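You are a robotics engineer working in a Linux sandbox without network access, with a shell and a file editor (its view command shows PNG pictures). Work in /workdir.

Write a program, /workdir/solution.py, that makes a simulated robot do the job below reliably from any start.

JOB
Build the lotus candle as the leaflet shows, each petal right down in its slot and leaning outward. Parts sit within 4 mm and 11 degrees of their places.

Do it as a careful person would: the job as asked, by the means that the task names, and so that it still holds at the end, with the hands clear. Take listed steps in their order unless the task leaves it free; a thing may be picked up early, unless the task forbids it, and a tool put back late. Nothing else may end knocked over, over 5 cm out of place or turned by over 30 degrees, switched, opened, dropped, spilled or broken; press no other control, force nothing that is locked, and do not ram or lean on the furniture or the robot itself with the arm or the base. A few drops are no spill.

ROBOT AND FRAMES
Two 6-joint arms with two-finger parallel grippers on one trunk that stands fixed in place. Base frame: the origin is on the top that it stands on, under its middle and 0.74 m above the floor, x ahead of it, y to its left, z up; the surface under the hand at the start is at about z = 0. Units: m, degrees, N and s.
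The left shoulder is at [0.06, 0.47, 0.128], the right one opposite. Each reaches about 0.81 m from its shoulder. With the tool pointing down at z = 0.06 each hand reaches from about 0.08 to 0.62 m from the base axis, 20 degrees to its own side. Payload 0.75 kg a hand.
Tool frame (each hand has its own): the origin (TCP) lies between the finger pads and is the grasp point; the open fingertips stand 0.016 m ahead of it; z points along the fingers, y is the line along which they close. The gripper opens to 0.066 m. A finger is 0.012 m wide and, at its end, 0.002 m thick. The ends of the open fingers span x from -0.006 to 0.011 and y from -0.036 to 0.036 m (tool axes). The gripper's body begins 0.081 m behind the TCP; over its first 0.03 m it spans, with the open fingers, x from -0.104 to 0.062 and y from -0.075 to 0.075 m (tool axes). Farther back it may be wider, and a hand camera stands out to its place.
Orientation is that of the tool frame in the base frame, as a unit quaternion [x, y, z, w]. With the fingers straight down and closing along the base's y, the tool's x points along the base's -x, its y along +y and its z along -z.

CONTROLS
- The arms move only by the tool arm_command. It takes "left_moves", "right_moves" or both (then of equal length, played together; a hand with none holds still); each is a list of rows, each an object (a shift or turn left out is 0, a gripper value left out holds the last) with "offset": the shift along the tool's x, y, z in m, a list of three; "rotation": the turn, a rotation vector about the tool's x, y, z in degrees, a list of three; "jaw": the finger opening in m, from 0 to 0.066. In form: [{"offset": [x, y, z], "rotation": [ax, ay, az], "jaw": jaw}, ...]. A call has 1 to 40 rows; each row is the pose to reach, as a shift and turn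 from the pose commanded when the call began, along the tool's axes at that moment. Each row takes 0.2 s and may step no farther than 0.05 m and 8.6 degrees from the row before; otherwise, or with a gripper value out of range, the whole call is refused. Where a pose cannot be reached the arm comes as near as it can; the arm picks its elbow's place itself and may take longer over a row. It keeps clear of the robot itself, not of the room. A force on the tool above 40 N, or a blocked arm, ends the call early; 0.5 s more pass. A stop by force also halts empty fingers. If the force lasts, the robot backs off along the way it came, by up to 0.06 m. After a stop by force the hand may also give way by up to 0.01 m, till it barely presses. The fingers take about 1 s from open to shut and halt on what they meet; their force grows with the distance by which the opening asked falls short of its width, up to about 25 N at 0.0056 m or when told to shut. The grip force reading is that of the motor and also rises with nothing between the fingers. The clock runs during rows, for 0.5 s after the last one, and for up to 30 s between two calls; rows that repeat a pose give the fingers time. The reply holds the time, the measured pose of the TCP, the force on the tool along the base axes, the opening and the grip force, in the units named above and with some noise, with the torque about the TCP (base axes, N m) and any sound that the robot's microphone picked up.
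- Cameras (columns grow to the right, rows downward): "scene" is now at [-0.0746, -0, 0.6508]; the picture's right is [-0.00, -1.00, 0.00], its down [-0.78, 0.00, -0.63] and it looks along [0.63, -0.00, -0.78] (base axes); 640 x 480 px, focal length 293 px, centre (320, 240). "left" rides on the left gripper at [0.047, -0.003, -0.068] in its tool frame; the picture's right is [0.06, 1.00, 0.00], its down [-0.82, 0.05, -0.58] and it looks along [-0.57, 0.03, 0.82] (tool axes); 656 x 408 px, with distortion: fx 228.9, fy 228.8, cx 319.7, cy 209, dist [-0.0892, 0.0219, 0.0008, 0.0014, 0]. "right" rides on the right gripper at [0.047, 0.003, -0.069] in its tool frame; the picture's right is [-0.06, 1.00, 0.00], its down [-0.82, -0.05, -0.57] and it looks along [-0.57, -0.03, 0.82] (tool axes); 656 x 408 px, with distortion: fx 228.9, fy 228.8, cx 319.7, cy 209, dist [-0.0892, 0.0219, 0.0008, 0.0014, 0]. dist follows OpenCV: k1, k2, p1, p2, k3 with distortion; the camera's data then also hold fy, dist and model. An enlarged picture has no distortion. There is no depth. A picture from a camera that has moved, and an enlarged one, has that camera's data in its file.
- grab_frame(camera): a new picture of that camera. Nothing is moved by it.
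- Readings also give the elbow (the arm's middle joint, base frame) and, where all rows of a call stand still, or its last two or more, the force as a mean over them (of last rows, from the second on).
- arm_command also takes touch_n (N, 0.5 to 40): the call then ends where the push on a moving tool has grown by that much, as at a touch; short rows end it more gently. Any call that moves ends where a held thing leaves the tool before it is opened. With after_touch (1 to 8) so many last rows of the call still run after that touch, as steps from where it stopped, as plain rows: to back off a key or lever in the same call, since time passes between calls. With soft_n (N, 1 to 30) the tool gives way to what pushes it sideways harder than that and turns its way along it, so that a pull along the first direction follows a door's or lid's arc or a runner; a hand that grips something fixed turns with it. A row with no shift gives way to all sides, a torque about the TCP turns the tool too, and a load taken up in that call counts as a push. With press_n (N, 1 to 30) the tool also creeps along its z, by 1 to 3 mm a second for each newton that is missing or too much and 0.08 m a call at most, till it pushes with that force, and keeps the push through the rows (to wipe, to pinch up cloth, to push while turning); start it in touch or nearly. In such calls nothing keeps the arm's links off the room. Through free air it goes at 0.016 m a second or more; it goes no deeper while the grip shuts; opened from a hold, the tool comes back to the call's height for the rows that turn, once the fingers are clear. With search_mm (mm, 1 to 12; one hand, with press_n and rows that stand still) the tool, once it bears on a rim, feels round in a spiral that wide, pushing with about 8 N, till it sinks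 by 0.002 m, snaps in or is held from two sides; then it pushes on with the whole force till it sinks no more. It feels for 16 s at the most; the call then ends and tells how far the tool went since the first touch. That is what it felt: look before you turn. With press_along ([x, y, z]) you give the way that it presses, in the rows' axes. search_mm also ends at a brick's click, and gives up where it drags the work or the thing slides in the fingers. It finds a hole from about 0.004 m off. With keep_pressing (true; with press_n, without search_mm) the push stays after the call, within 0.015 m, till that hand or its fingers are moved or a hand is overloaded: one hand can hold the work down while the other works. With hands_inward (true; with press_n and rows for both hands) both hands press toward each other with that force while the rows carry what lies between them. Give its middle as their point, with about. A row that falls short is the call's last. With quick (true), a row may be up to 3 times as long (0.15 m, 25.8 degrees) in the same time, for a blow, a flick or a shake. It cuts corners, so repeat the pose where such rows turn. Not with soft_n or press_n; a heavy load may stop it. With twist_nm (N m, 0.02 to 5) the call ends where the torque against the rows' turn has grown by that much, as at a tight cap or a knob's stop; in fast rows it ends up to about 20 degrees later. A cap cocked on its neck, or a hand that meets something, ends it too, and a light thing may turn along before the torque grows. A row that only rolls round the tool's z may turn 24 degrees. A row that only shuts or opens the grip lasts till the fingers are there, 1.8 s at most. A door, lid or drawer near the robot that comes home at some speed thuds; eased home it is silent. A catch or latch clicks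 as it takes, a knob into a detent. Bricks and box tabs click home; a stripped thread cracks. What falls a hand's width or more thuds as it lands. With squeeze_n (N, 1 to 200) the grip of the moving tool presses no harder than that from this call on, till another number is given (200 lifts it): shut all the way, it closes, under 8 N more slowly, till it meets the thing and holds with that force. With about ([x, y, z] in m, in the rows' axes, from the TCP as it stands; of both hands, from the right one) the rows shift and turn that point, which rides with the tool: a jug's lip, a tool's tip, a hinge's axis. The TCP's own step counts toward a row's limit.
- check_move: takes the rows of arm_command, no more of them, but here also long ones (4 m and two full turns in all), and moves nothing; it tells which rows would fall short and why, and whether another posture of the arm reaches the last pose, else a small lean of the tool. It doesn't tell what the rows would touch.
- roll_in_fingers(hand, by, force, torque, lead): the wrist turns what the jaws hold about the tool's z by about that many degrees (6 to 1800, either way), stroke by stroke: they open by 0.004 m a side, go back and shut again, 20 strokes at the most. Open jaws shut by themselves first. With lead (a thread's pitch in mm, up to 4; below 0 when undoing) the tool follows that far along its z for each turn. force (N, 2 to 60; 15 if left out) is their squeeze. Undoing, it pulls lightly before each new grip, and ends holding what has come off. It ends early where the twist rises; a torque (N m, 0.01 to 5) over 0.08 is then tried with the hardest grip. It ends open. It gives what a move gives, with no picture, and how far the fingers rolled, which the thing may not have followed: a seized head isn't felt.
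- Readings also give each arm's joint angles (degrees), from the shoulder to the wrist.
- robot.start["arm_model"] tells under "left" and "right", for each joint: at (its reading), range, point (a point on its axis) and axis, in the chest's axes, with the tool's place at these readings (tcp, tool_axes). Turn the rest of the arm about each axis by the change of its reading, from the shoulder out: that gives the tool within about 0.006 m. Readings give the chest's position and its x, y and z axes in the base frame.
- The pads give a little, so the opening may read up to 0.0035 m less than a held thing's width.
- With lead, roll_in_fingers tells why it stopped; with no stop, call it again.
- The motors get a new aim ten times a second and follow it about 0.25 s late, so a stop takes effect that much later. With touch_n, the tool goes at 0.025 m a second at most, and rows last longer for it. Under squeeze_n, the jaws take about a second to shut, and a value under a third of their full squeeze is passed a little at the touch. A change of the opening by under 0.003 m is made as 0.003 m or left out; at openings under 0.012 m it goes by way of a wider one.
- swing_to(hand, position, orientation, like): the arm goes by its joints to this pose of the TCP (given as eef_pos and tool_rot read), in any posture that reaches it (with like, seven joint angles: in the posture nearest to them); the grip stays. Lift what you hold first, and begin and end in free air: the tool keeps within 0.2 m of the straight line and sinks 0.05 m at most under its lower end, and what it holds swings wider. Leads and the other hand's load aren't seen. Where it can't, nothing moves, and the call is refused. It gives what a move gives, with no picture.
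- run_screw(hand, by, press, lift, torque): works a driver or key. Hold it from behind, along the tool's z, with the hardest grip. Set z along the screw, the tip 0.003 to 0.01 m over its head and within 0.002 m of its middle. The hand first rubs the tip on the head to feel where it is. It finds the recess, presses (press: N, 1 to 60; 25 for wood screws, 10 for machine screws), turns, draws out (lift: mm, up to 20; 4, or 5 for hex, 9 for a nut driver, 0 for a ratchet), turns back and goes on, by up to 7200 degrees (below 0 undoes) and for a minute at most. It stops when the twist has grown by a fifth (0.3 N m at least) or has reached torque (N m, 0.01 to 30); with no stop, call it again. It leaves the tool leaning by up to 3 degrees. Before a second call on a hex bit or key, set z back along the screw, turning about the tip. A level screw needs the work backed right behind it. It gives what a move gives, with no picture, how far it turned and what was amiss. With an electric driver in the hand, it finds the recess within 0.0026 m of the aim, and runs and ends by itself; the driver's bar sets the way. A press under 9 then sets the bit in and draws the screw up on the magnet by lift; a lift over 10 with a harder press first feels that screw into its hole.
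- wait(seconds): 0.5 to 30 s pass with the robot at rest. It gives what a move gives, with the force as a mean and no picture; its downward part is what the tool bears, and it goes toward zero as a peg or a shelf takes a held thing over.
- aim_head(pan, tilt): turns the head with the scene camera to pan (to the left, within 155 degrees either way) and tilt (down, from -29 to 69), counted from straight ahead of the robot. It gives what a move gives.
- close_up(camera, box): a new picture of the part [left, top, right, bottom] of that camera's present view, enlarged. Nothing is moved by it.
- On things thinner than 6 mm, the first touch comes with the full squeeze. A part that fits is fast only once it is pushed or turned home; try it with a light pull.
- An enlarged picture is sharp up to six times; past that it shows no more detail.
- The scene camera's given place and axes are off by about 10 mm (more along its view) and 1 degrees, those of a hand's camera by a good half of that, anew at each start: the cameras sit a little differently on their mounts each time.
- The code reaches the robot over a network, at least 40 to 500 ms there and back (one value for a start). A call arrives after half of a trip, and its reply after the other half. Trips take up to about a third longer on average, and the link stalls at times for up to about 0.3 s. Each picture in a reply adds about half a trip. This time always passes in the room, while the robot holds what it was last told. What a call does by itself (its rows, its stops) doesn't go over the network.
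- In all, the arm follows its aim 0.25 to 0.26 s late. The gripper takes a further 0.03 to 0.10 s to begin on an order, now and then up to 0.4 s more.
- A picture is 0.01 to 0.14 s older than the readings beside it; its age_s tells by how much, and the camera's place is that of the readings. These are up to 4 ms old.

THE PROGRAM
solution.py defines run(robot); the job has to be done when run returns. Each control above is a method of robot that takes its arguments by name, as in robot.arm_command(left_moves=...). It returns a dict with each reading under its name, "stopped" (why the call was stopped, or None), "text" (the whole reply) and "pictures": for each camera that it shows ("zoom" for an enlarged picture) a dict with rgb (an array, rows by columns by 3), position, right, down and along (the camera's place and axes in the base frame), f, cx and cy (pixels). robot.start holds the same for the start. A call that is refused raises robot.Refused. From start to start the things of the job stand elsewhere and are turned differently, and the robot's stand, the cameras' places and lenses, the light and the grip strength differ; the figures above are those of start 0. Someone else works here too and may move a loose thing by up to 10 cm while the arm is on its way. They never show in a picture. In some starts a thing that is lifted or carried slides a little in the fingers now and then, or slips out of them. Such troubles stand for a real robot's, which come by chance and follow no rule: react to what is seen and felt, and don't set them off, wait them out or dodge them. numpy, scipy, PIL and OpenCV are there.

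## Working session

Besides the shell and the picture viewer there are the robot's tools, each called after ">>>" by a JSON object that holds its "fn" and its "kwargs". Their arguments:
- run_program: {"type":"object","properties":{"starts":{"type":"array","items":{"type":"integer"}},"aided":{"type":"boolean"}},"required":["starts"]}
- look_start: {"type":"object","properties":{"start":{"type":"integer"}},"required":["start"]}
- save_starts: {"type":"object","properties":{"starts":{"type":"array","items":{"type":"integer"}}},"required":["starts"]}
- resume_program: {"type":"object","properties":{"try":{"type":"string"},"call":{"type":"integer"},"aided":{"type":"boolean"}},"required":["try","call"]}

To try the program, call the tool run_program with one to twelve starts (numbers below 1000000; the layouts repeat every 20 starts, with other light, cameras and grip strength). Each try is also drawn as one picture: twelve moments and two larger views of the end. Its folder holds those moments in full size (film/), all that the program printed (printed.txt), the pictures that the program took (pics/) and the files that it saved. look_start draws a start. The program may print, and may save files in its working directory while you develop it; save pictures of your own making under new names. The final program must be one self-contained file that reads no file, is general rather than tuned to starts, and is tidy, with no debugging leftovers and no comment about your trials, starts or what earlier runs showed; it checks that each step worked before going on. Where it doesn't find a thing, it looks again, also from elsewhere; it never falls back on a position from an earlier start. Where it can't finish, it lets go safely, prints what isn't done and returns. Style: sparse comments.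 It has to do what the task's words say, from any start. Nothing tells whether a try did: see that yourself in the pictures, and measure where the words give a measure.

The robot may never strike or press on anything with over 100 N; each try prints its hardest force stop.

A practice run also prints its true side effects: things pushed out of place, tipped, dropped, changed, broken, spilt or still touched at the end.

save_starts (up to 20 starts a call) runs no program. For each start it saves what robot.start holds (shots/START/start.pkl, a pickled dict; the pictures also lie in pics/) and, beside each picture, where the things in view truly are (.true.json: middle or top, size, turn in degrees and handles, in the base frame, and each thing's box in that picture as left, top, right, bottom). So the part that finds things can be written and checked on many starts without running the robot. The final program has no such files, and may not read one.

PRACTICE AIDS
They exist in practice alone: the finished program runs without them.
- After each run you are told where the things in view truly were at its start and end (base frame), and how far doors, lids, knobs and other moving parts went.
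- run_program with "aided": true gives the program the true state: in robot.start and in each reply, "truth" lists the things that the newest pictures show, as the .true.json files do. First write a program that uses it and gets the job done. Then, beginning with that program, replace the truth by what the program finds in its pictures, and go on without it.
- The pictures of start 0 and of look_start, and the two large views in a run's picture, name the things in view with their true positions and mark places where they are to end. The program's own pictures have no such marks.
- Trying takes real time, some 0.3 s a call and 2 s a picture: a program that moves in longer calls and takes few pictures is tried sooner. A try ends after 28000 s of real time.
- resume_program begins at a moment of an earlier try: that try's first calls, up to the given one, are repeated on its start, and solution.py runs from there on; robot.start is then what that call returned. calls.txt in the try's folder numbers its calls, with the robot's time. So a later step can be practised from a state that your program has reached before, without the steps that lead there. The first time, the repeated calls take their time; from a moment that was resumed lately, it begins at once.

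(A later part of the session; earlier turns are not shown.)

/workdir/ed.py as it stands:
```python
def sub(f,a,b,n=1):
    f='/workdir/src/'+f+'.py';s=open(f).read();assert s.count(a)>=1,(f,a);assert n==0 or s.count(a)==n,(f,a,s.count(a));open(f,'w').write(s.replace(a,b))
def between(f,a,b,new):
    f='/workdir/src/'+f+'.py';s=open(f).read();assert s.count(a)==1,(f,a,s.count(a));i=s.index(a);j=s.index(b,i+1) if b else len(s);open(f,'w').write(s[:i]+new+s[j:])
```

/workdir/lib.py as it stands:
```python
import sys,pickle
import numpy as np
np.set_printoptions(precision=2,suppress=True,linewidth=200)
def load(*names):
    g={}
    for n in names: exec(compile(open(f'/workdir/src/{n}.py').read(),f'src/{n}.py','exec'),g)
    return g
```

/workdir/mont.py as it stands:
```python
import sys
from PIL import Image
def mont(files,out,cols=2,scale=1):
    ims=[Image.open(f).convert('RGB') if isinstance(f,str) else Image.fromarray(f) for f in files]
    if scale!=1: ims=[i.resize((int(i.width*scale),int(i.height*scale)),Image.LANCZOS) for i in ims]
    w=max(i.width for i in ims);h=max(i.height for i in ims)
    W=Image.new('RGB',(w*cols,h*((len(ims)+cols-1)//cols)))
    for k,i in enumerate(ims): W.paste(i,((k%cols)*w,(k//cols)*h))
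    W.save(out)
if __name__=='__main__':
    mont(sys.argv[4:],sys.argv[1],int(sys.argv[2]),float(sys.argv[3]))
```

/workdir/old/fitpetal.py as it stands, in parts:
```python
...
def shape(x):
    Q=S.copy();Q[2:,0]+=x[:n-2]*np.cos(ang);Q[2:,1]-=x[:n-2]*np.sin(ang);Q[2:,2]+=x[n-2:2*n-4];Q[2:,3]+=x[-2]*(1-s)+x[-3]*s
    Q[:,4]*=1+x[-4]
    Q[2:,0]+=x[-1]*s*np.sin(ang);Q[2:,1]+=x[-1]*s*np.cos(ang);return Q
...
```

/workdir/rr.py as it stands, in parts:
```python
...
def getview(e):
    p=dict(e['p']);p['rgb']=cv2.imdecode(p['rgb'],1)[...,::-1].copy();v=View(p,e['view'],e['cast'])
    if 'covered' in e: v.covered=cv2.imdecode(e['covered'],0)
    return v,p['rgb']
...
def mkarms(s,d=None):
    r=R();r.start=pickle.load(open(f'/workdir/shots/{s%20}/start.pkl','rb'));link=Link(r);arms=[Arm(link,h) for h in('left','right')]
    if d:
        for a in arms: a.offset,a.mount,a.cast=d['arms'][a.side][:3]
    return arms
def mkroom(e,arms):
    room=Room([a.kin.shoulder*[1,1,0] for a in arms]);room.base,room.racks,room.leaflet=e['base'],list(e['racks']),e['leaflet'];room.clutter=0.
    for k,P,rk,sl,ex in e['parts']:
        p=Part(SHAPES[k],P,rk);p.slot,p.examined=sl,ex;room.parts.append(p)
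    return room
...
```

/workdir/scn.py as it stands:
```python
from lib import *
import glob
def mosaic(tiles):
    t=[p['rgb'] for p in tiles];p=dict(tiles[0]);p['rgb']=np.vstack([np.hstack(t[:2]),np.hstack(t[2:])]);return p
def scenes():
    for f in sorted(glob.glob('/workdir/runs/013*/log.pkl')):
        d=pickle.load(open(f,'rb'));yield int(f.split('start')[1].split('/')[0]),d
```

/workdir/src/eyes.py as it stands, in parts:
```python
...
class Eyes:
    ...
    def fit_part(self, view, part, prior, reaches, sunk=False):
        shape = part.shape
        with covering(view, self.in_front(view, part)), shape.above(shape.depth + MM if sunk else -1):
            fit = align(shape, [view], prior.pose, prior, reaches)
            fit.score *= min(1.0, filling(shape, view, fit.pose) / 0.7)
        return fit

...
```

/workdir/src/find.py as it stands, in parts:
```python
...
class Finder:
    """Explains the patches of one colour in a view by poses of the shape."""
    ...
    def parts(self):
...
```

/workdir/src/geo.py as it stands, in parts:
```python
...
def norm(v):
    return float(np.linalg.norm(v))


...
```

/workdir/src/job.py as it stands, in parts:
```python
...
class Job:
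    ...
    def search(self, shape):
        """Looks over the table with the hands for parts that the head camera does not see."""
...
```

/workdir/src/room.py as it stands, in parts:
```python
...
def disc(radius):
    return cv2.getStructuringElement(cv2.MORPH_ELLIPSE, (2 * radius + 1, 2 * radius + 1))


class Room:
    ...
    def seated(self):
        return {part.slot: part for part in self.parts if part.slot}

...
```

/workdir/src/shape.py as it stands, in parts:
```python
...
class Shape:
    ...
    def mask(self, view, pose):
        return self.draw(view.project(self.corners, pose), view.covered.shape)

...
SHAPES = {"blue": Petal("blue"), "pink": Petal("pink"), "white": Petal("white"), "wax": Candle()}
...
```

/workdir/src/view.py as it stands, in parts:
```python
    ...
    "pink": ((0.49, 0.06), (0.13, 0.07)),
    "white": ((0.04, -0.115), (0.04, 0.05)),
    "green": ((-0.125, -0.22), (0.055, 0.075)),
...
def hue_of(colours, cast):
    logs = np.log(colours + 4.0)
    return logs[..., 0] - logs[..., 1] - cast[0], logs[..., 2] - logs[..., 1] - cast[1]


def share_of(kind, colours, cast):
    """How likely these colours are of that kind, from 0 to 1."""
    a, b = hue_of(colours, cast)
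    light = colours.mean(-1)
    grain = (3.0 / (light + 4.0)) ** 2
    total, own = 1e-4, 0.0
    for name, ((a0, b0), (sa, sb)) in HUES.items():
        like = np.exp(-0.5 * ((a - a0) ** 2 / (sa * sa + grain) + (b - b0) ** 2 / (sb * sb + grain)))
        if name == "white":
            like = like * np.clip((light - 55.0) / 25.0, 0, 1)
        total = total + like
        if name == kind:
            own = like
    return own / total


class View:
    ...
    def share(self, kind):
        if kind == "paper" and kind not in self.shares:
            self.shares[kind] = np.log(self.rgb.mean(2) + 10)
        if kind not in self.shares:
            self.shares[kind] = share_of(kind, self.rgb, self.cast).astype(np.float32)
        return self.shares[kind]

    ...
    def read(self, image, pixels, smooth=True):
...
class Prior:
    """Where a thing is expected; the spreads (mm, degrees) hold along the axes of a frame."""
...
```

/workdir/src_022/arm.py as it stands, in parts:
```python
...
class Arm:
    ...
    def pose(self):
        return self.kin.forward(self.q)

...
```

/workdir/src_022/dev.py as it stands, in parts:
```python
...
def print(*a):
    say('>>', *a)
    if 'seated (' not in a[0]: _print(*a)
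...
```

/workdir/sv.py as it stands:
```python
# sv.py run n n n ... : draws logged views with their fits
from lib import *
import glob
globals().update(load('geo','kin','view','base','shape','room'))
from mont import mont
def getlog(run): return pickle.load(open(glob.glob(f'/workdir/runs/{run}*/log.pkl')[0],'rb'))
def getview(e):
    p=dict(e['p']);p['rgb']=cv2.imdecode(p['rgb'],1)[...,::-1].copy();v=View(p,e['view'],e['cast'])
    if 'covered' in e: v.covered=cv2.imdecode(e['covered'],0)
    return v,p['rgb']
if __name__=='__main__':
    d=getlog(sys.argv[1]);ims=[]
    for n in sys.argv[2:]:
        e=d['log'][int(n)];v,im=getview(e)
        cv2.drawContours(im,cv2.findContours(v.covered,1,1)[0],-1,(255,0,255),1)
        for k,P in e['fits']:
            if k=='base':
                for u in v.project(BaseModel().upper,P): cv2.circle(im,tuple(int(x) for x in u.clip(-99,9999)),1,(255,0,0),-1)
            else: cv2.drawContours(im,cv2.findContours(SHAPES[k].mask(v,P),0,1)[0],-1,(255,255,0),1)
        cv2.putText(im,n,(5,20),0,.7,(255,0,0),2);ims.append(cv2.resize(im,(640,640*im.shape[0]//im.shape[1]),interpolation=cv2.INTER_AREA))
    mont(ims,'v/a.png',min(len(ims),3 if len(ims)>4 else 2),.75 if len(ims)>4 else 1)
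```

```bash
cd /workdir && grep -n "v15[0-9]\|v16[0-9]" runs/022_start17/dev.txt | cut -c1-120; python sv.py 022_start17 152 153 155 156 157 159 165 166 168 && cp v/a.png v/b.png && python sv.py 022_start9 29 30
```

```text
328: 998.3 #466   v150 part 0.76 n62 [-0.0 0.0 0.2|0.1 0.3 -0.0]
332:1002.1 #469   v151 part 0.95 n65 [0.2 -0.4 0.9|0.2 2.0 0.2]
336:1007.0 #471   v152 part 1.00 n65 [0.1 -0.3 -1.0|-0.4 0.1 -0.5]
339:1023.5 #478   v153 part 0.30 n85 [0.0 -0.3 0.1|0.4 -0.7 0.1]
340:1023.5 #478   v153 part 0.31 n85 [0.1 -0.3 0.0|0.4 -0.6 0.0]
341:1023.5 #478   v153 part 0.30 n85 [-0.0 -0.3 0.1|0.4 -0.8 0.1]
342:1023.5 #478   v153 part 0.04 n75 [-1.5 0.5 -1.4|2.8 40.8 -1.7]
343:1023.5 #478   v153 part 0.00 n88 [-0.0 -0.0 0.0|0.0 -36.0 -0.0]
344:1023.5 #478   v153 part 0.07 n80 [3.2 -1.9 -0.1|1.9 71.4 5.3]
345:1023.5 #478   v153 part 0.04 n80 [-0.3 0.0 -0.0|-0.9 -71.7 0.4]
346:1023.5 #478   v153 part 0.09 n83 [4.4 -1.6 1.0|-1.5 78.4 1.8]
347:1023.5 #478   v153 part 0.07 n80 [1.8 0.2 -0.3|0.8 -80.4 0.3]
348:1023.5 #479   v154 base 0.79 n710 [-0.3 -0.0 -0.0|-0.0 0.1 0.0]
349:1026.5 #481   v155 part 0.35 n85 [0.0 -0.3 0.1|0.3 -0.9 0.1]
350:1026.5 #481   v155 part 0.34 n85 [0.2 -0.3 -0.1|0.3 -0.5 0.3]
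351:1026.5 #481   v155 part 0.35 n85 [-0.1 -0.3 0.3|0.3 -1.1 0.3]
352:1026.5 #481   v155 part 0.07 n75 [-1.4 1.0 -1.3|4.1 42.1 -2.6]
353:1026.5 #481   v155 part 0.00 n88 [-0.0 0.0 0.0|0.0 -36.0 -0.0]
354:1026.5 #481   v155 part 0.12 n75 [0.9 -0.4 1.2|0.9 67.8 -1.4]
355:1026.5 #481   v155 part 0.07 n80 [0.4 -0.0 0.1|0.7 -73.3 1.8]
356:1026.5 #481   v155 part 0.14 n80 [2.6 -1.2 0.8|1.5 72.1 2.3]
357:1026.5 #481   v155 part 0.10 n80 [1.5 0.1 0.2|0.2 -79.4 -0.2]
358:1026.5 #481   v155 base 0.90 n125 [0.1 0.1 0.1|0.1 0.1 0.1]
359:1029.2 #483   v156 part 0.23 n65 [0.3 -0.3 -0.1|-0.0 -0.6 -0.2]
360:1029.2 #483   v156 part 0.21 n65 [0.2 -0.2 -0.2|0.6 -0.4 0.4]
361:1029.2 #483   v156 part 0.24 n65 [0.3 -0.4 0.1|-0.5 -1.6 -1.4]
362:1029.2 #483   v156 part 0.08 n54 [-1.3 1.0 -1.3|4.3 43.5 -2.7]
363:1029.2 #483   v156 part 0.00 n80 [-0.0 0.0 0.0|0.0 -36.0 -0.0]
364:1029.2 #483   v156 part 0.13 n54 [0.6 -0.4 1.0|0.2 65.9 -1.2]
365:1029.2 #483   v156 part 0.01 n61 [-1.1 -0.7 -0.4|0.9 -67.2 -0.0]
366:1029.2 #483   v156 part 0.13 n56 [1.2 -0.6 1.2|0.4 68.7 -0.7]
367:1029.2 #483   v156 part 0.10 n61 [2.9 -0.4 1.1|-1.4 -88.5 0.4]
370:1032.6 #486   v157 part 0.78 n65 [2.0 0.4 -0.1|0.0 2.9 0.2]
374:1042.9 #489   v158 part 1.00 n65 [-0.0 -0.4 -0.9|-0.3 0.1 0.7]
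377:1054.8 #494   v159 part 0.26 n84 [-0.9 -0.9 0.0|0.9 -1.8 -0.0]
378:1054.8 #494   v159 part 0.26 n84 [-0.9 -0.9 0.0|0.9 -1.8 0.0]
379:1054.8 #494   v159 part 0.26 n84 [-1.0 -0.9 0.1|0.9 -1.9 -0.0]
380:1054.8 #494   v159 part 0.06 n77 [1.1 -1.9 0.2|0.8 47.7 2.5]
381:1054.8 #494   v159 part 0.00 n85 [-0.0 -0.0 0.0|-0.1 -36.0 0.0]
382:1054.8 #494   v159 part 0.10 n77 [2.8 -2.0 0.7|-0.6 56.2 0.5]
383:1054.8 #494   v159 part 0.00 n85 [-0.0 -0.0 0.0|-0.2 -60.0 0.1]
384:1054.8 #494   v159 part 0.08 n90 [3.2 0.2 2.2|-6.5 75.4 3.1]
385:1054.8 #494   v159 part 0.04 n81 [-0.5 0.1 0.1|-1.0 -96.3 2.2]
386:1054.8 #495   v160 base 0.82 n647 [0.0 -0.2 0.3|-0.1 0.0 0.0]
387:1057.8 #497   v161 part 0.42 n84 [-0.1 -0.9 -0.8|0.9 -0.3 -0.9]
388:1057.8 #497   v161 part 0.41 n84 [0.2 -0.9 -1.1|0.8 0.4 -1.0]
389:1057.8 #497   v161 part 0.47 n84 [-0.4 -0.9 -0.5|1.0 -1.0 -0.6]
390:1057.8 #497   v161 part 0.21 n75 [0.5 -1.3 0.1|1.7 45.4 0.4]
391:1057.8 #497   v161 part 0.03 n85 [0.5 -1.2 0.2|-1.6 -29.0 0.1]
392:1057.8 #497   v161 part 0.20 n80 [1.4 -2.2 1.8|0.2 55.9 1.5]
393:1057.8 #497   v161 part 0.00 n85 [-0.0 0.0 -0.0|-0.2 -60.0 0.1]
394:1057.8 #497   v161 part 0.23 n78 [4.4 -1.4 -0.5|1.7 59.1 -0.8]
395:1057.8 #497   v161 part 0.17 n80 [-0.3 -0.3 0.8|0.6 -94.6 3.3]
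396:1057.8 #497   v161 base 0.78 n65 [-0.1 -0.2 0.1|-0.0 0.1 0.1]
398:1064.2 #502   v162 part 0.03 n65 [0.4 -0.1 0.1|-0.4 -1.6 -0.9]
399:1064.2 #502   v162 part 0.02 n64 [-1.5 -0.2 0.9|-0.1 2.8 1.1]
400:1064.2 #502   v162 part 0.04 n65 [0.9 -0.1 -0.1|-0.4 -2.7 -1.0]
401:1064.2 #502   v162 part 0.03 n55 [0.5 -0.2 0.6|-0.0 42.5 -0.9]
402:1064.2 #502   v162 part 0.00 n65 [0.4 0.8 0.6|0.0 -33.4 0.2]
403:1064.2 #502   v162 part 0.02 n56 [1.1 -0.2 1.0|0.4 47.8 -0.4]
404:1064.2 #502   v162 part 0.00 n61 [0.0 0.0 -0.0|0.8 -60.0 1.0]
405:1064.2 #502   v162 part 0.03 n56 [2.1 -0.8 2.0|0.8 57.1 1.1]
406:1064.2 #502   v162 part 0.01 n61 [0.8 1.4 1.1|1.8 -95.1 0.5]
409:1068.5 #505   v163 part 0.72 n65 [1.3 0.9 0.6|-0.1 2.7 -0.3]
413:1075.8 #507   v164 part 1.00 n65 [0.3 -0.7 -0.8|-0.5 0.2 -1.0]
416:1085.7 #512   v165 part 0.68 n85 [-0.2 1.0 -1.8|-0.7 -1.6 -0.3]
417:1085.7 #513   v166 base 0.75 n752 [0.3 -0.1 0.0|0.1 -0.2 -0.0]
418:1088.6 #515   v167 part 0.60 n85 [0.3 0.0 -0.2|0.1 -0.0 0.4]
419:1088.6 #515   v167 base 0.89 n70 [-0.1 0.1 -0.0|0.1 -0.0 0.1]
420:1095.8 #521   v168 part 0.52 n65 [-0.6 0.0 0.6|0.0 -0.3 -2.2]
421:1095.8 #521   v168 part 0.54 n65 [-0.5 0.0 0.5|-0.0 -0.2 -2.1]
422:1095.8 #521   v168 part 0.52 n65 [-0.6 0.0 0.7|-0.0 -0.5 -2.2]
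423:1095.8 #521   v168 part 0.28 n54 [-2.2 -0.5 -0.2|-1.3 30.0 0.5]
424:1095.8 #521   v168 part 0.22 n65 [1.9 -0.0 -0.2|-1.1 -14.5 0.4]
425:1095.8 #521   v168 part 0.31 n55 [-0.5 0.1 1.9|0.7 68.5 -0.7]
426:1095.8 #521   v168 part 0.44 n61 [3.1 -0.1 -0.3|-0.2 -87.4 -0.2]
427:1095.8 #521   v168 part 0.35 n56 [1.4 -0.1 0.8|1.5 72.9 -0.2]
428:1095.8 #521   v168 part 0.43 n61 [3.1 -0.1 -0.3|-0.1 -87.7 -1.1]
431:1100.2 #524   v169 part 0.92 n65 [2.1 0.7 1.0|-0.3 4.1 2.1]
```

View /workdir/v/b.png

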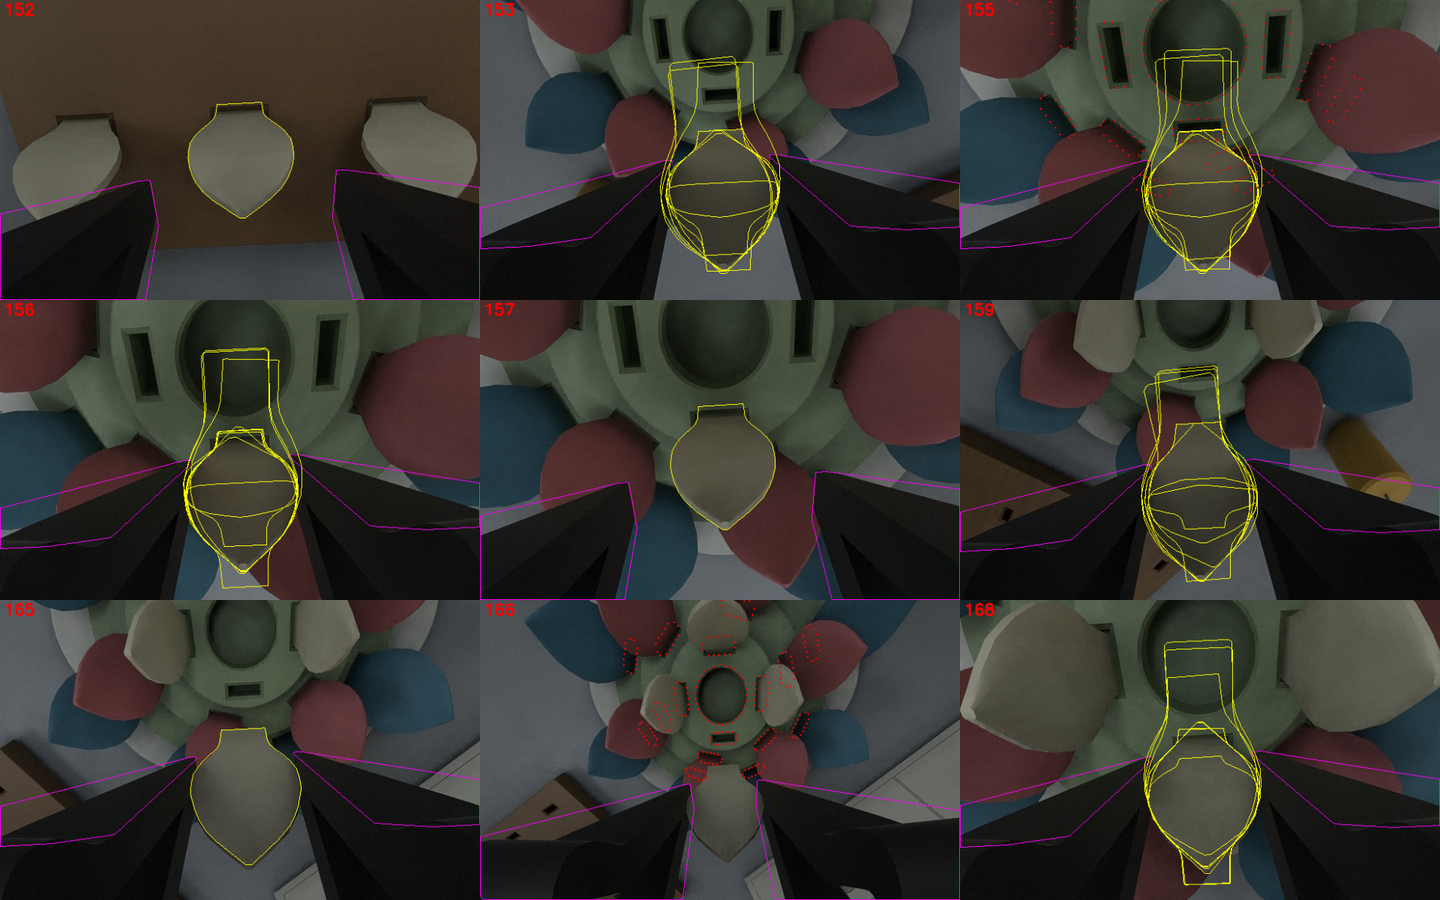

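View /workdir/v/a.png

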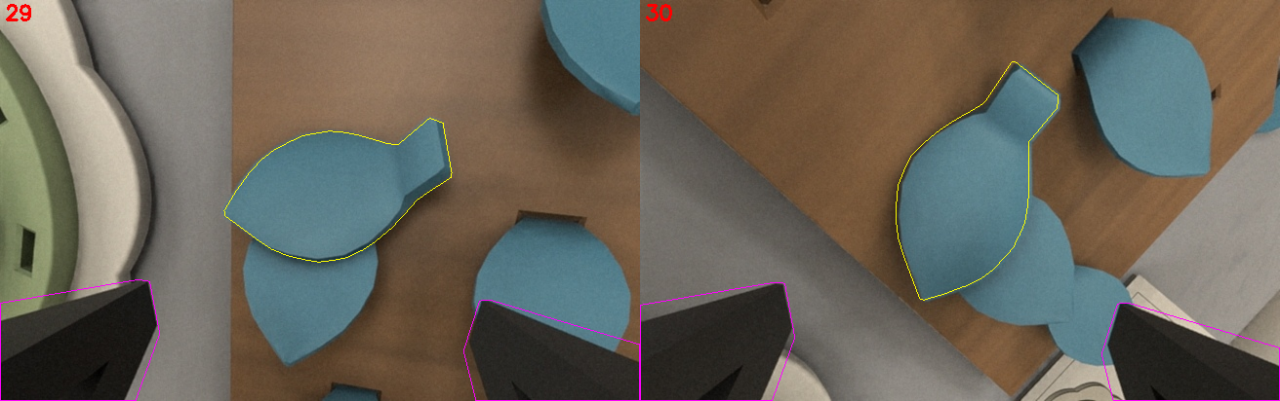

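```bash
cd /workdir && cat > t21.py <<'E'
from rr import *
import re
rows=[]
for f in sorted(glob.glob('/workdir/runs/02[12]*/log.pkl')):
    d=pickle.load(open(f,'rb'));s=int(re.search(r'start(\d+)',f).group(1));W=[];F=[];G=[];T=[]
    for n,e in enumerate(d['log']):
        fits=[P for k,P in e['fits'] if k=='white']
        if not fits or 'side' not in e: continue
        v,_=getview(e);m=cv2.erode(SHAPES['white'].mask(v,fits[0]),disc(8))>0;m&=v.covered==0
        if m.sum()<200: continue
        c=v.rgb[m];a,b=hue_of(c,v.cast);l=c.mean(1)
        fm=cv2.erode(v.covered,disc(15))>0;fc=v.rgb[fm]
        W.append((n,e['side'][0],e['opening']<.034,*np.percentile(l,[5,50]),np.median(a),np.median(b),np.percentile(fc.mean(1),[50,95]),np.median(hue_of(fc,v.cast),axis=1),(v.share('white')[m]>.4).mean()))
    for side in 'lr':
      for held in (True,False):
        w=[x for x in W if x[1]==side and x[2]==held]
        if w:
            A=np.array([[*x[3:7],*x[7],*x[8],x[9]] for x in w])
            print(s,side,'held' if held else 'free',len(w),'l5 %.0f l50 %.0f..%.0f a %.2f..%.2f b %.2f..%.2f | finger l %.0f/%.0f hue %.2f %.2f | share min %.2f'%(A[:,0].min(),A[:,1].min(),A[:,1].max(),A[:,2].min(),A[:,2].max(),A[:,3].min(),A[:,3].max(),*np.median(A[:,4:8],0),A[:,8].min()))
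E
python t21.py
```

```text
1 r held 13 l5 102 l50 126..166 a 0.02..0.08 b -0.20..-0.10 | finger l 55/185 hue 0.01 -0.05 | share min 0.95
1 r free 8 l5 96 l50 141..208 a 0.02..0.05 b -0.19..-0.10 | finger l 46/55 hue 0.01 -0.02 | share min 0.95
16 r held 12 l5 74 l50 94..132 a 0.02..0.08 b -0.19..-0.12 | finger l 41/113 hue 0.00 -0.05 | share min 0.95
16 r free 8 l5 93 l50 114..178 a 0.02..0.07 b -0.19..-0.11 | finger l 37/44 hue 0.01 -0.03 | share min 0.96
18 r held 12 l5 75 l50 90..154 a 0.02..0.08 b -0.18..-0.11 | finger l 38/117 hue 0.01 -0.06 | share min 0.94
18 r free 8 l5 79 l50 117..185 a 0.02..0.06 b -0.17..-0.10 | finger l 36/43 hue 0.02 -0.01 | share min 0.94
3 r held 15 l5 90 l50 106..170 a 0.02..0.08 b -0.19..-0.11 | finger l 54/157 hue 0.01 -0.05 | share min 0.90
3 r free 8 l5 99 l50 137..214 a 0.02..0.05 b -0.18..-0.10 | finger l 43/53 hue 0.01 -0.02 | share min 0.96
11 r held 12 l5 88 l50 105..163 a 0.01..0.08 b -0.19..-0.10 | finger l 47/170 hue 0.03 -0.04 | share min 0.94
11 r free 8 l5 97 l50 126..197 a 0.02..0.06 b -0.17..-0.10 | finger l 41/49 hue 0.03 -0.02 | share min 0.95
12 r held 12 l5 94 l50 107..162 a 0.02..0.09 b -0.18..-0.11 | finger l 44/121 hue 0.01 -0.05 | share min 0.95
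12 r free 8 l5 89 l50 126..193 a 0.02..0.06 b -0.18..-0.11 | finger l 42/48 hue 0.02 -0.02 | share min 0.95
13 r held 12 l5 85 l50 102..151 a 0.02..0.06 b -0.17..-0.09 | finger l 51/140 hue 0.01 -0.03 | share min 0.96
13 r free 8 l5 91 l50 124..198 a 0.02..0.05 b -0.17..-0.09 | finger l 37/53 hue 0.02 -0.01 | share min 0.96
14 r held 12 l5 73 l50 108..160 a 0.01..0.06 b -0.17..-0.09 | finger l 49/175 hue 0.03 -0.02 | share min 0.95
14 r free 8 l5 87 l50 134..204 a 0.01..0.05 b -0.17..-0.09 | finger l 39/53 hue 0.01 -0.02 | share min 0.95
15 r held 12 l5 93 l50 105..166 a 0.02..0.06 b -0.20..-0.11 | finger l 49/179 hue 0.01 -0.03 | share min 0.96
15 r free 8 l5 106 l50 137..207 a 0.02..0.05 b -0.19..-0.10 | finger l 42/51 hue 0.01 -0.02 | share min 0.96
17 r held 15 l5 42 l50 50..95 a 0.02..0.09 b -0.20..-0.10 | finger l 22/79 hue 0.03 -0.05 | share min 0.05
17 r free 8 l5 47 l50 69..101 a 0.02..0.07 b -0.17..-0.10 | finger l 17/23 hue 0.03 0.01 | share min 0.83
2 r held 14 l5 97 l50 112..173 a 0.02..0.08 b -0.18..-0.12 | finger l 58/189 hue 0.00 -0.01 | share min 0.94
2 r free 8 l5 109 l50 142..218 a 0.02..0.06 b -0.17..-0.11 | finger l 44/59 hue 0.01 0.00 | share min 0.96
6 r held 16 l5 90 l50 104..172 a 0.01..0.07 b -0.17..-0.11 | finger l 52/176 hue 0.00 -0.04 | share min 0.96
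6 r free 8 l5 100 l50 138..193 a 0.02..0.06 b -0.18..-0.10 | finger l 43/51 hue 0.02 -0.02 | share min 0.95
7 r held 12 l5 85 l50 96..175 a 0.01..0.06 b -0.18..-0.11 | finger l 47/189 hue 0.01 -0.03 | share min 0.95
7 r free 8 l5 83 l50 120..195 a 0.02..0.04 b -0.17..-0.10 | finger l 42/52 hue 0.03 -0.02 | share min 0.94
8 r held 12 l5 81 l50 95..154 a 0.02..0.05 b -0.20..-0.11 | finger l 44/142 hue 0.03 -0.03 | share min 0.96
8 r free 8 l5 90 l50 119..171 a 0.02..0.05 b -0.18..-0.11 | finger l 37/44 hue 0.01 -0.02 | share min 0.96
9 r held 12 l5 82 l50 97..151 a 0.01..0.06 b -0.18..-0.10 | finger l 45/148 hue 0.01 -0.04 | share min 0.96
9 r free 8 l5 89 l50 124..217 a 0.01..0.05 b -0.17..-0.10 | finger l 42/49 hue 0.02 -0.02 | share min 0.96
```

```bash
cd /workdir && python - <<'E'
from ed import *
sub('view','"white": ((0.04, -0.115), (0.04, 0.05))','"white": ((0.045, -0.135), (0.04, 0.05))')
sub('view','''    grain = (3.0 / (light + 4.0)) ** 2
''','''    usual = np.clip(light.sum() / max(light.size, 1), 30, 130)
    grain = (3.0 / (light + 4.0)) ** 2
''')
sub('view','np.clip((light - 55.0) / 25.0, 0, 1)','np.clip(light / usual * 5 - 2.2, 0, 1)')
E
python t21.py | grep "^17\|^18"; cat > t22.py <<'E'
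# refit logged white fits
from rr import *
import re
for f in sorted(glob.glob('/workdir/runs/02[12]*/log.pkl')):
    d=pickle.load(open(f,'rb'));s=int(re.search(r'start(\d+)',f).group(1));arms=mkarms(s,d);out=[]
    for n,e in enumerate(d['log']):
        fits=[P for k,P in e['fits'] if k=='white']
        if not fits or 'side' not in e: continue
        v,_=getview(e);room=mkroom(e['room'],arms);ey=Eyes(arms[0].link,room);p=min(room.parts,key=lambda p:norm(p.pose[:3,3]-fits[0][:3,3]))
        sunk=fits[0][2,3]<.048
        r=ey.fit_part(v,p,Prior(fits[0],3,6),[4,3,2,1,.6,.4],sunk);out.append(r.score)
    if out: print(s,'min %.2f med %.2f'%(min(out),np.median(out)),np.round(out,1) if s==17 else '')
E
python t22.py; ls t*.py; head -30 t4.py 2>/dev/null
```

```text
18 r held 12 l5 75 l50 90..154 a 0.02..0.08 b -0.18..-0.11 | finger l 38/117 hue 0.01 -0.06 | share min 0.95
18 r free 8 l5 79 l50 117..185 a 0.02..0.06 b -0.17..-0.10 | finger l 36/43 hue 0.02 -0.01 | share min 0.95
17 r held 15 l5 42 l50 50..95 a 0.02..0.09 b -0.20..-0.10 | finger l 22/79 hue 0.03 -0.05 | share min 0.97
17 r free 8 l5 47 l50 69..101 a 0.02..0.07 b -0.17..-0.10 | finger l 17/23 hue 0.03 0.01 | share min 0.95
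1 min 0.80 med 0.95 
16 min 0.71 med 0.89 
18 min 0.75 med 0.95 
3 min 0.67 med 0.95 
11 min 0.73 med 0.92 
12 min 0.75 med 0.95 
13 min 0.76 med 0.94 
14 min 0.68 med 0.92 
15 min 0.79 med 0.96 
17 min 0.76 med 0.86 [1.  0.9 0.8 0.8 0.8 0.8 0.8 1.  1.  0.9 0.8 0.9 0.8 1.  0.9 0.9 0.8 0.8 1.  1.  0.8 0.8 0.9]
2 min 0.77 med 0.95 
6 min 0.70 med 0.90 
7 min 0.80 med 0.92 
8 min 0.64 med 0.91 
9 min 0.73 med 0.94 
t10.py
t11.py
t12.py
t13.py
t14.py
t15.py
t16.py
t17.py
t18.py
t19.py
t20.py
t21.py
t22.py
t4.py
t5.py
t6.py
t7.py
t8.py
t9.py
from scn import *
globals().update(load('geo','kin','view','base','shape','room','find'))
from mont import mont
for k,sh in SHAPES.items(): print(k,np.array(sh.flat)/DEG,np.array(sh.upright)/DEG,len(sh.cloud),len(sh.skin))
print(len(FINGER_POINTS),len(HAND_POINTS))
ims=[]
for s,d in scenes():
    t0=time.time();p=mosaic(d['two']);v=View(p,given_pose(p),rough_cast(p['rgb']))
    b=[t for t in d['start']['truth'] if t['name']=='lotus base'][0];B=shift(*b['centre'][:2])@rz((b['yaw']+90)*DEG)
    z=View(d['base'],given_pose(d['base']),v.cast);m=BaseModel()
    c=spot_base(v);f=fit_base(m,z,shift(*c),range(-90,90,6),20);v.cast=m.colour_cast(z,f.pose);v.shares={}
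    print(s,'base',round(f.score,2),(c-f.pose[:3,3])*1e3,round(heading(inv(B)@f.pose)/DEG,1),round(time.time()-t0,1))
    v.pose=B@inv(f.pose)@v.pose;room=Room([np.array([.06,y,0]) for y in(.47,-.47)]);room.base=B
    room.racks=find_racks(v);room.leaflet=find_leaflet(v,B);out=[];print(' ',len(room.racks),room.leaflet[:2,3],round(time.time()-t0,1))
    for k,sh in SHAPES.items():
        for part,sc in Finder(v,sh,room,[]).parts():
            room.parts.append(part);T=[t for t in d['start']['truth'] if 'petal' in t['name']]
            size=np.ptp(sh.corners,axis=(0,1));ctr=apply(part.pose,sh.corners.min((0,1))+size/2);t=min(T,key=lambda t:norm(t['centre']-ctr));e=norm(t['centre']-ctr)*1e3
            out.append('%s%s%.2f'%(k[0],'R' if part.racked else 'L',sc)+(' e%d'%e if e<30 else '')+('' if part.racked else ' t%d/%d'%(tilt(part.pose)/DEG,t['tilt'])))
    print('  ',', '.join(out),round(time.time()-t0,1));pickle.dump(([(p.shape.kind,p.pose,p.racked) for p in room.parts],room.racks,room.leaflet,B),open(f'v/room{s}.pkl','wb'))
    im=p['rgb'].copy()
    for sh,P in[(RACK,r) for r in room.racks]+[(LEAFLET,room.leaflet)]+[(q.shape,q.pose) for q in room.parts]:
        cv2.drawContours(im,cv2.findContours(sh.mask(v,P),0,1)[0],-1,(255,255,0),1)
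    ims.append(im[170:750,200:1100])
mont(ims,'v/a.png',2,.9)
```

```bash
cd /workdir && cat > t23.py <<'E'
# replay the surveys
from rr import *
import re
for f in sorted(glob.glob(f'/workdir/runs/{sys.argv[1]}*/log.pkl')):
    d=pickle.load(open(f,'rb'));s=int(re.search(r'start(\d+)',f).group(1));arms=mkarms(s,d);L=open(f.replace('log.pkl','dev.txt')).read()
    ns=[int(x) for x in re.findall(r'survey \d+s v(\d+)',L)];res=[]
    for n in ns[:1]+ns[-3:-2]:
        m=max(i for i in range(n+1) if len(d['log'][i]['p']['rgb'])>1e5 and 'side' not in d['log'][i] and d['log'][i]['p']['f']<700)
        v,_=getview(d['log'][m]);room=mkroom(d['log'][n+1]['room'],arms);out=[]
        for k in (SHAPES if n==ns[0] else ['white','wax']):
            r=Finder(v,SHAPES[k],room,room.seated.values()).parts()
            out.append(k[:2]+':'+''.join(('%d'%min(sc*10,9) if p.racked else '(%d)'%min(sc*10,9)) for p,sc in r))
        res.append(' '.join(out))
    print(s,' || '.join(res))
E
python t23.py '02[12]'
```

```text
1 bl:999999(7)(9) pi:999999 wh:9999 wa:(8) || wh:9999 wa:(8)
16 bl:9999999(9) pi:(9)99999 wh:(3)9999(5) wa:(9) || wh:(3)9999(5) wa:(9)
18 bl:998999(9)(9) pi:59999(7)9 wh:9999 wa:(8) || wh:9999 wa:(8)
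3 bl:999(9)9(9)99 pi:(8)99999 wh:9999 wa:(8) || wh:9999 wa:(9)
11 bl:999(9)(9)99(8) pi:999999 wh:(3)(3)9999(5) wa:(8) || wh:(3)(3)(3)9999 wa:(8)
12 bl:99999(9)(9)(7) pi:(9)99999 wh:(4)9999(4) wa:(8) || wh:(3)9999(3) wa:(9)
13 bl:9(9)(9)9999(8) pi:999999 wh:9999 wa:(8) || wh:9999 wa:(8)
14 bl:999999(9)(9) pi:999999 wh:9999 wa:(8) || wh:9999 wa:(9)
15 bl:99999(9)9(9) pi:(9)(9)9999 wh:9999 wa:(8) || wh:9999 wa:(8)
17 bl:999(9)9(9)9(7) pi:999999 wh:9999(7) wa:(8) || wh:9999(8) wa:(8)
2 bl:999999(9)(6) pi:(9)99999 wh:9999 wa:(8) || wh:9999(3) wa:(8)
4 bl:999999(7)(5) pi:999999 wh:9999 wa:(8) || wh:9999 wa:(8)
6 bl:9999999(9) pi:(9)99999 wh:9999 wa:(9) || wh:9999 wa:(9)
7 bl:9999999(9) pi:(9)99999 wh:9998 wa:(8) || wh:9999 wa:(8)
8 bl:999999(8)(8) pi:999999 wh:9999 wa:(8) || wh:9999 wa:(8)
9 bl:999(9)999(9) pi:999999 wh:9999 wa:(9) || wh:9999 wa:(8)
```

```bash
cd /workdir && cat > t24.py <<'E'
from rr import *
import re
ims=[]
for run in ('022_start17','021_start16','022_start11','022_start12'):
    f=f'/workdir/runs/{run}/log.pkl';d=pickle.load(open(f,'rb'));s=int(re.search(r'start(\d+)',f).group(1));arms=mkarms(s,d);L=open(f.replace('log.pkl','dev.txt')).read()
    n=int(re.findall(r'survey \d+s v(\d+)',L)[0])
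    m=max(i for i in range(n+1) if len(d['log'][i]['p']['rgb'])>1e5 and 'side' not in d['log'][i] and d['log'][i]['p']['f']<700)
    v,im=getview(d['log'][m]);room=mkroom(d['log'][n+1]['room'],arms)
    im[v.share('white')>.5]=(255,0,255)
    for p,sc in Finder(v,SHAPES['white'],room,[]).parts():
        if not p.racked: cv2.drawContours(im,cv2.findContours(p.shape.mask(v,p.pose),0,1)[0],-1,(0,255,0),2);print(run,sc,p.middle*1e3)
    ims.append(im[170:800,200:1100])
mont(ims,'v/a.png',2,.8)
E
python t24.py
```

```text
022_start17 0.7786691542288557 [  2.51 560.13  33.76]
021_start16 0.36328194222931065 [ -8.12 564.06  18.56]
021_start16 0.5788819875776398 [ 44.11 607.84  21.83]
022_start11 0.3222020293805846 [ 29.88 610.18   1.79]
022_start11 0.35254985285123813 [ -5.43 558.85  22.61]
022_start11 0.5096590909090909 [-31.02 591.67  24.21]
022_start12 0.40780952380952384 [ 34.75 606.63  14.13]
022_start12 0.4063829787234043 [-39.77 609.12   1.34]
```

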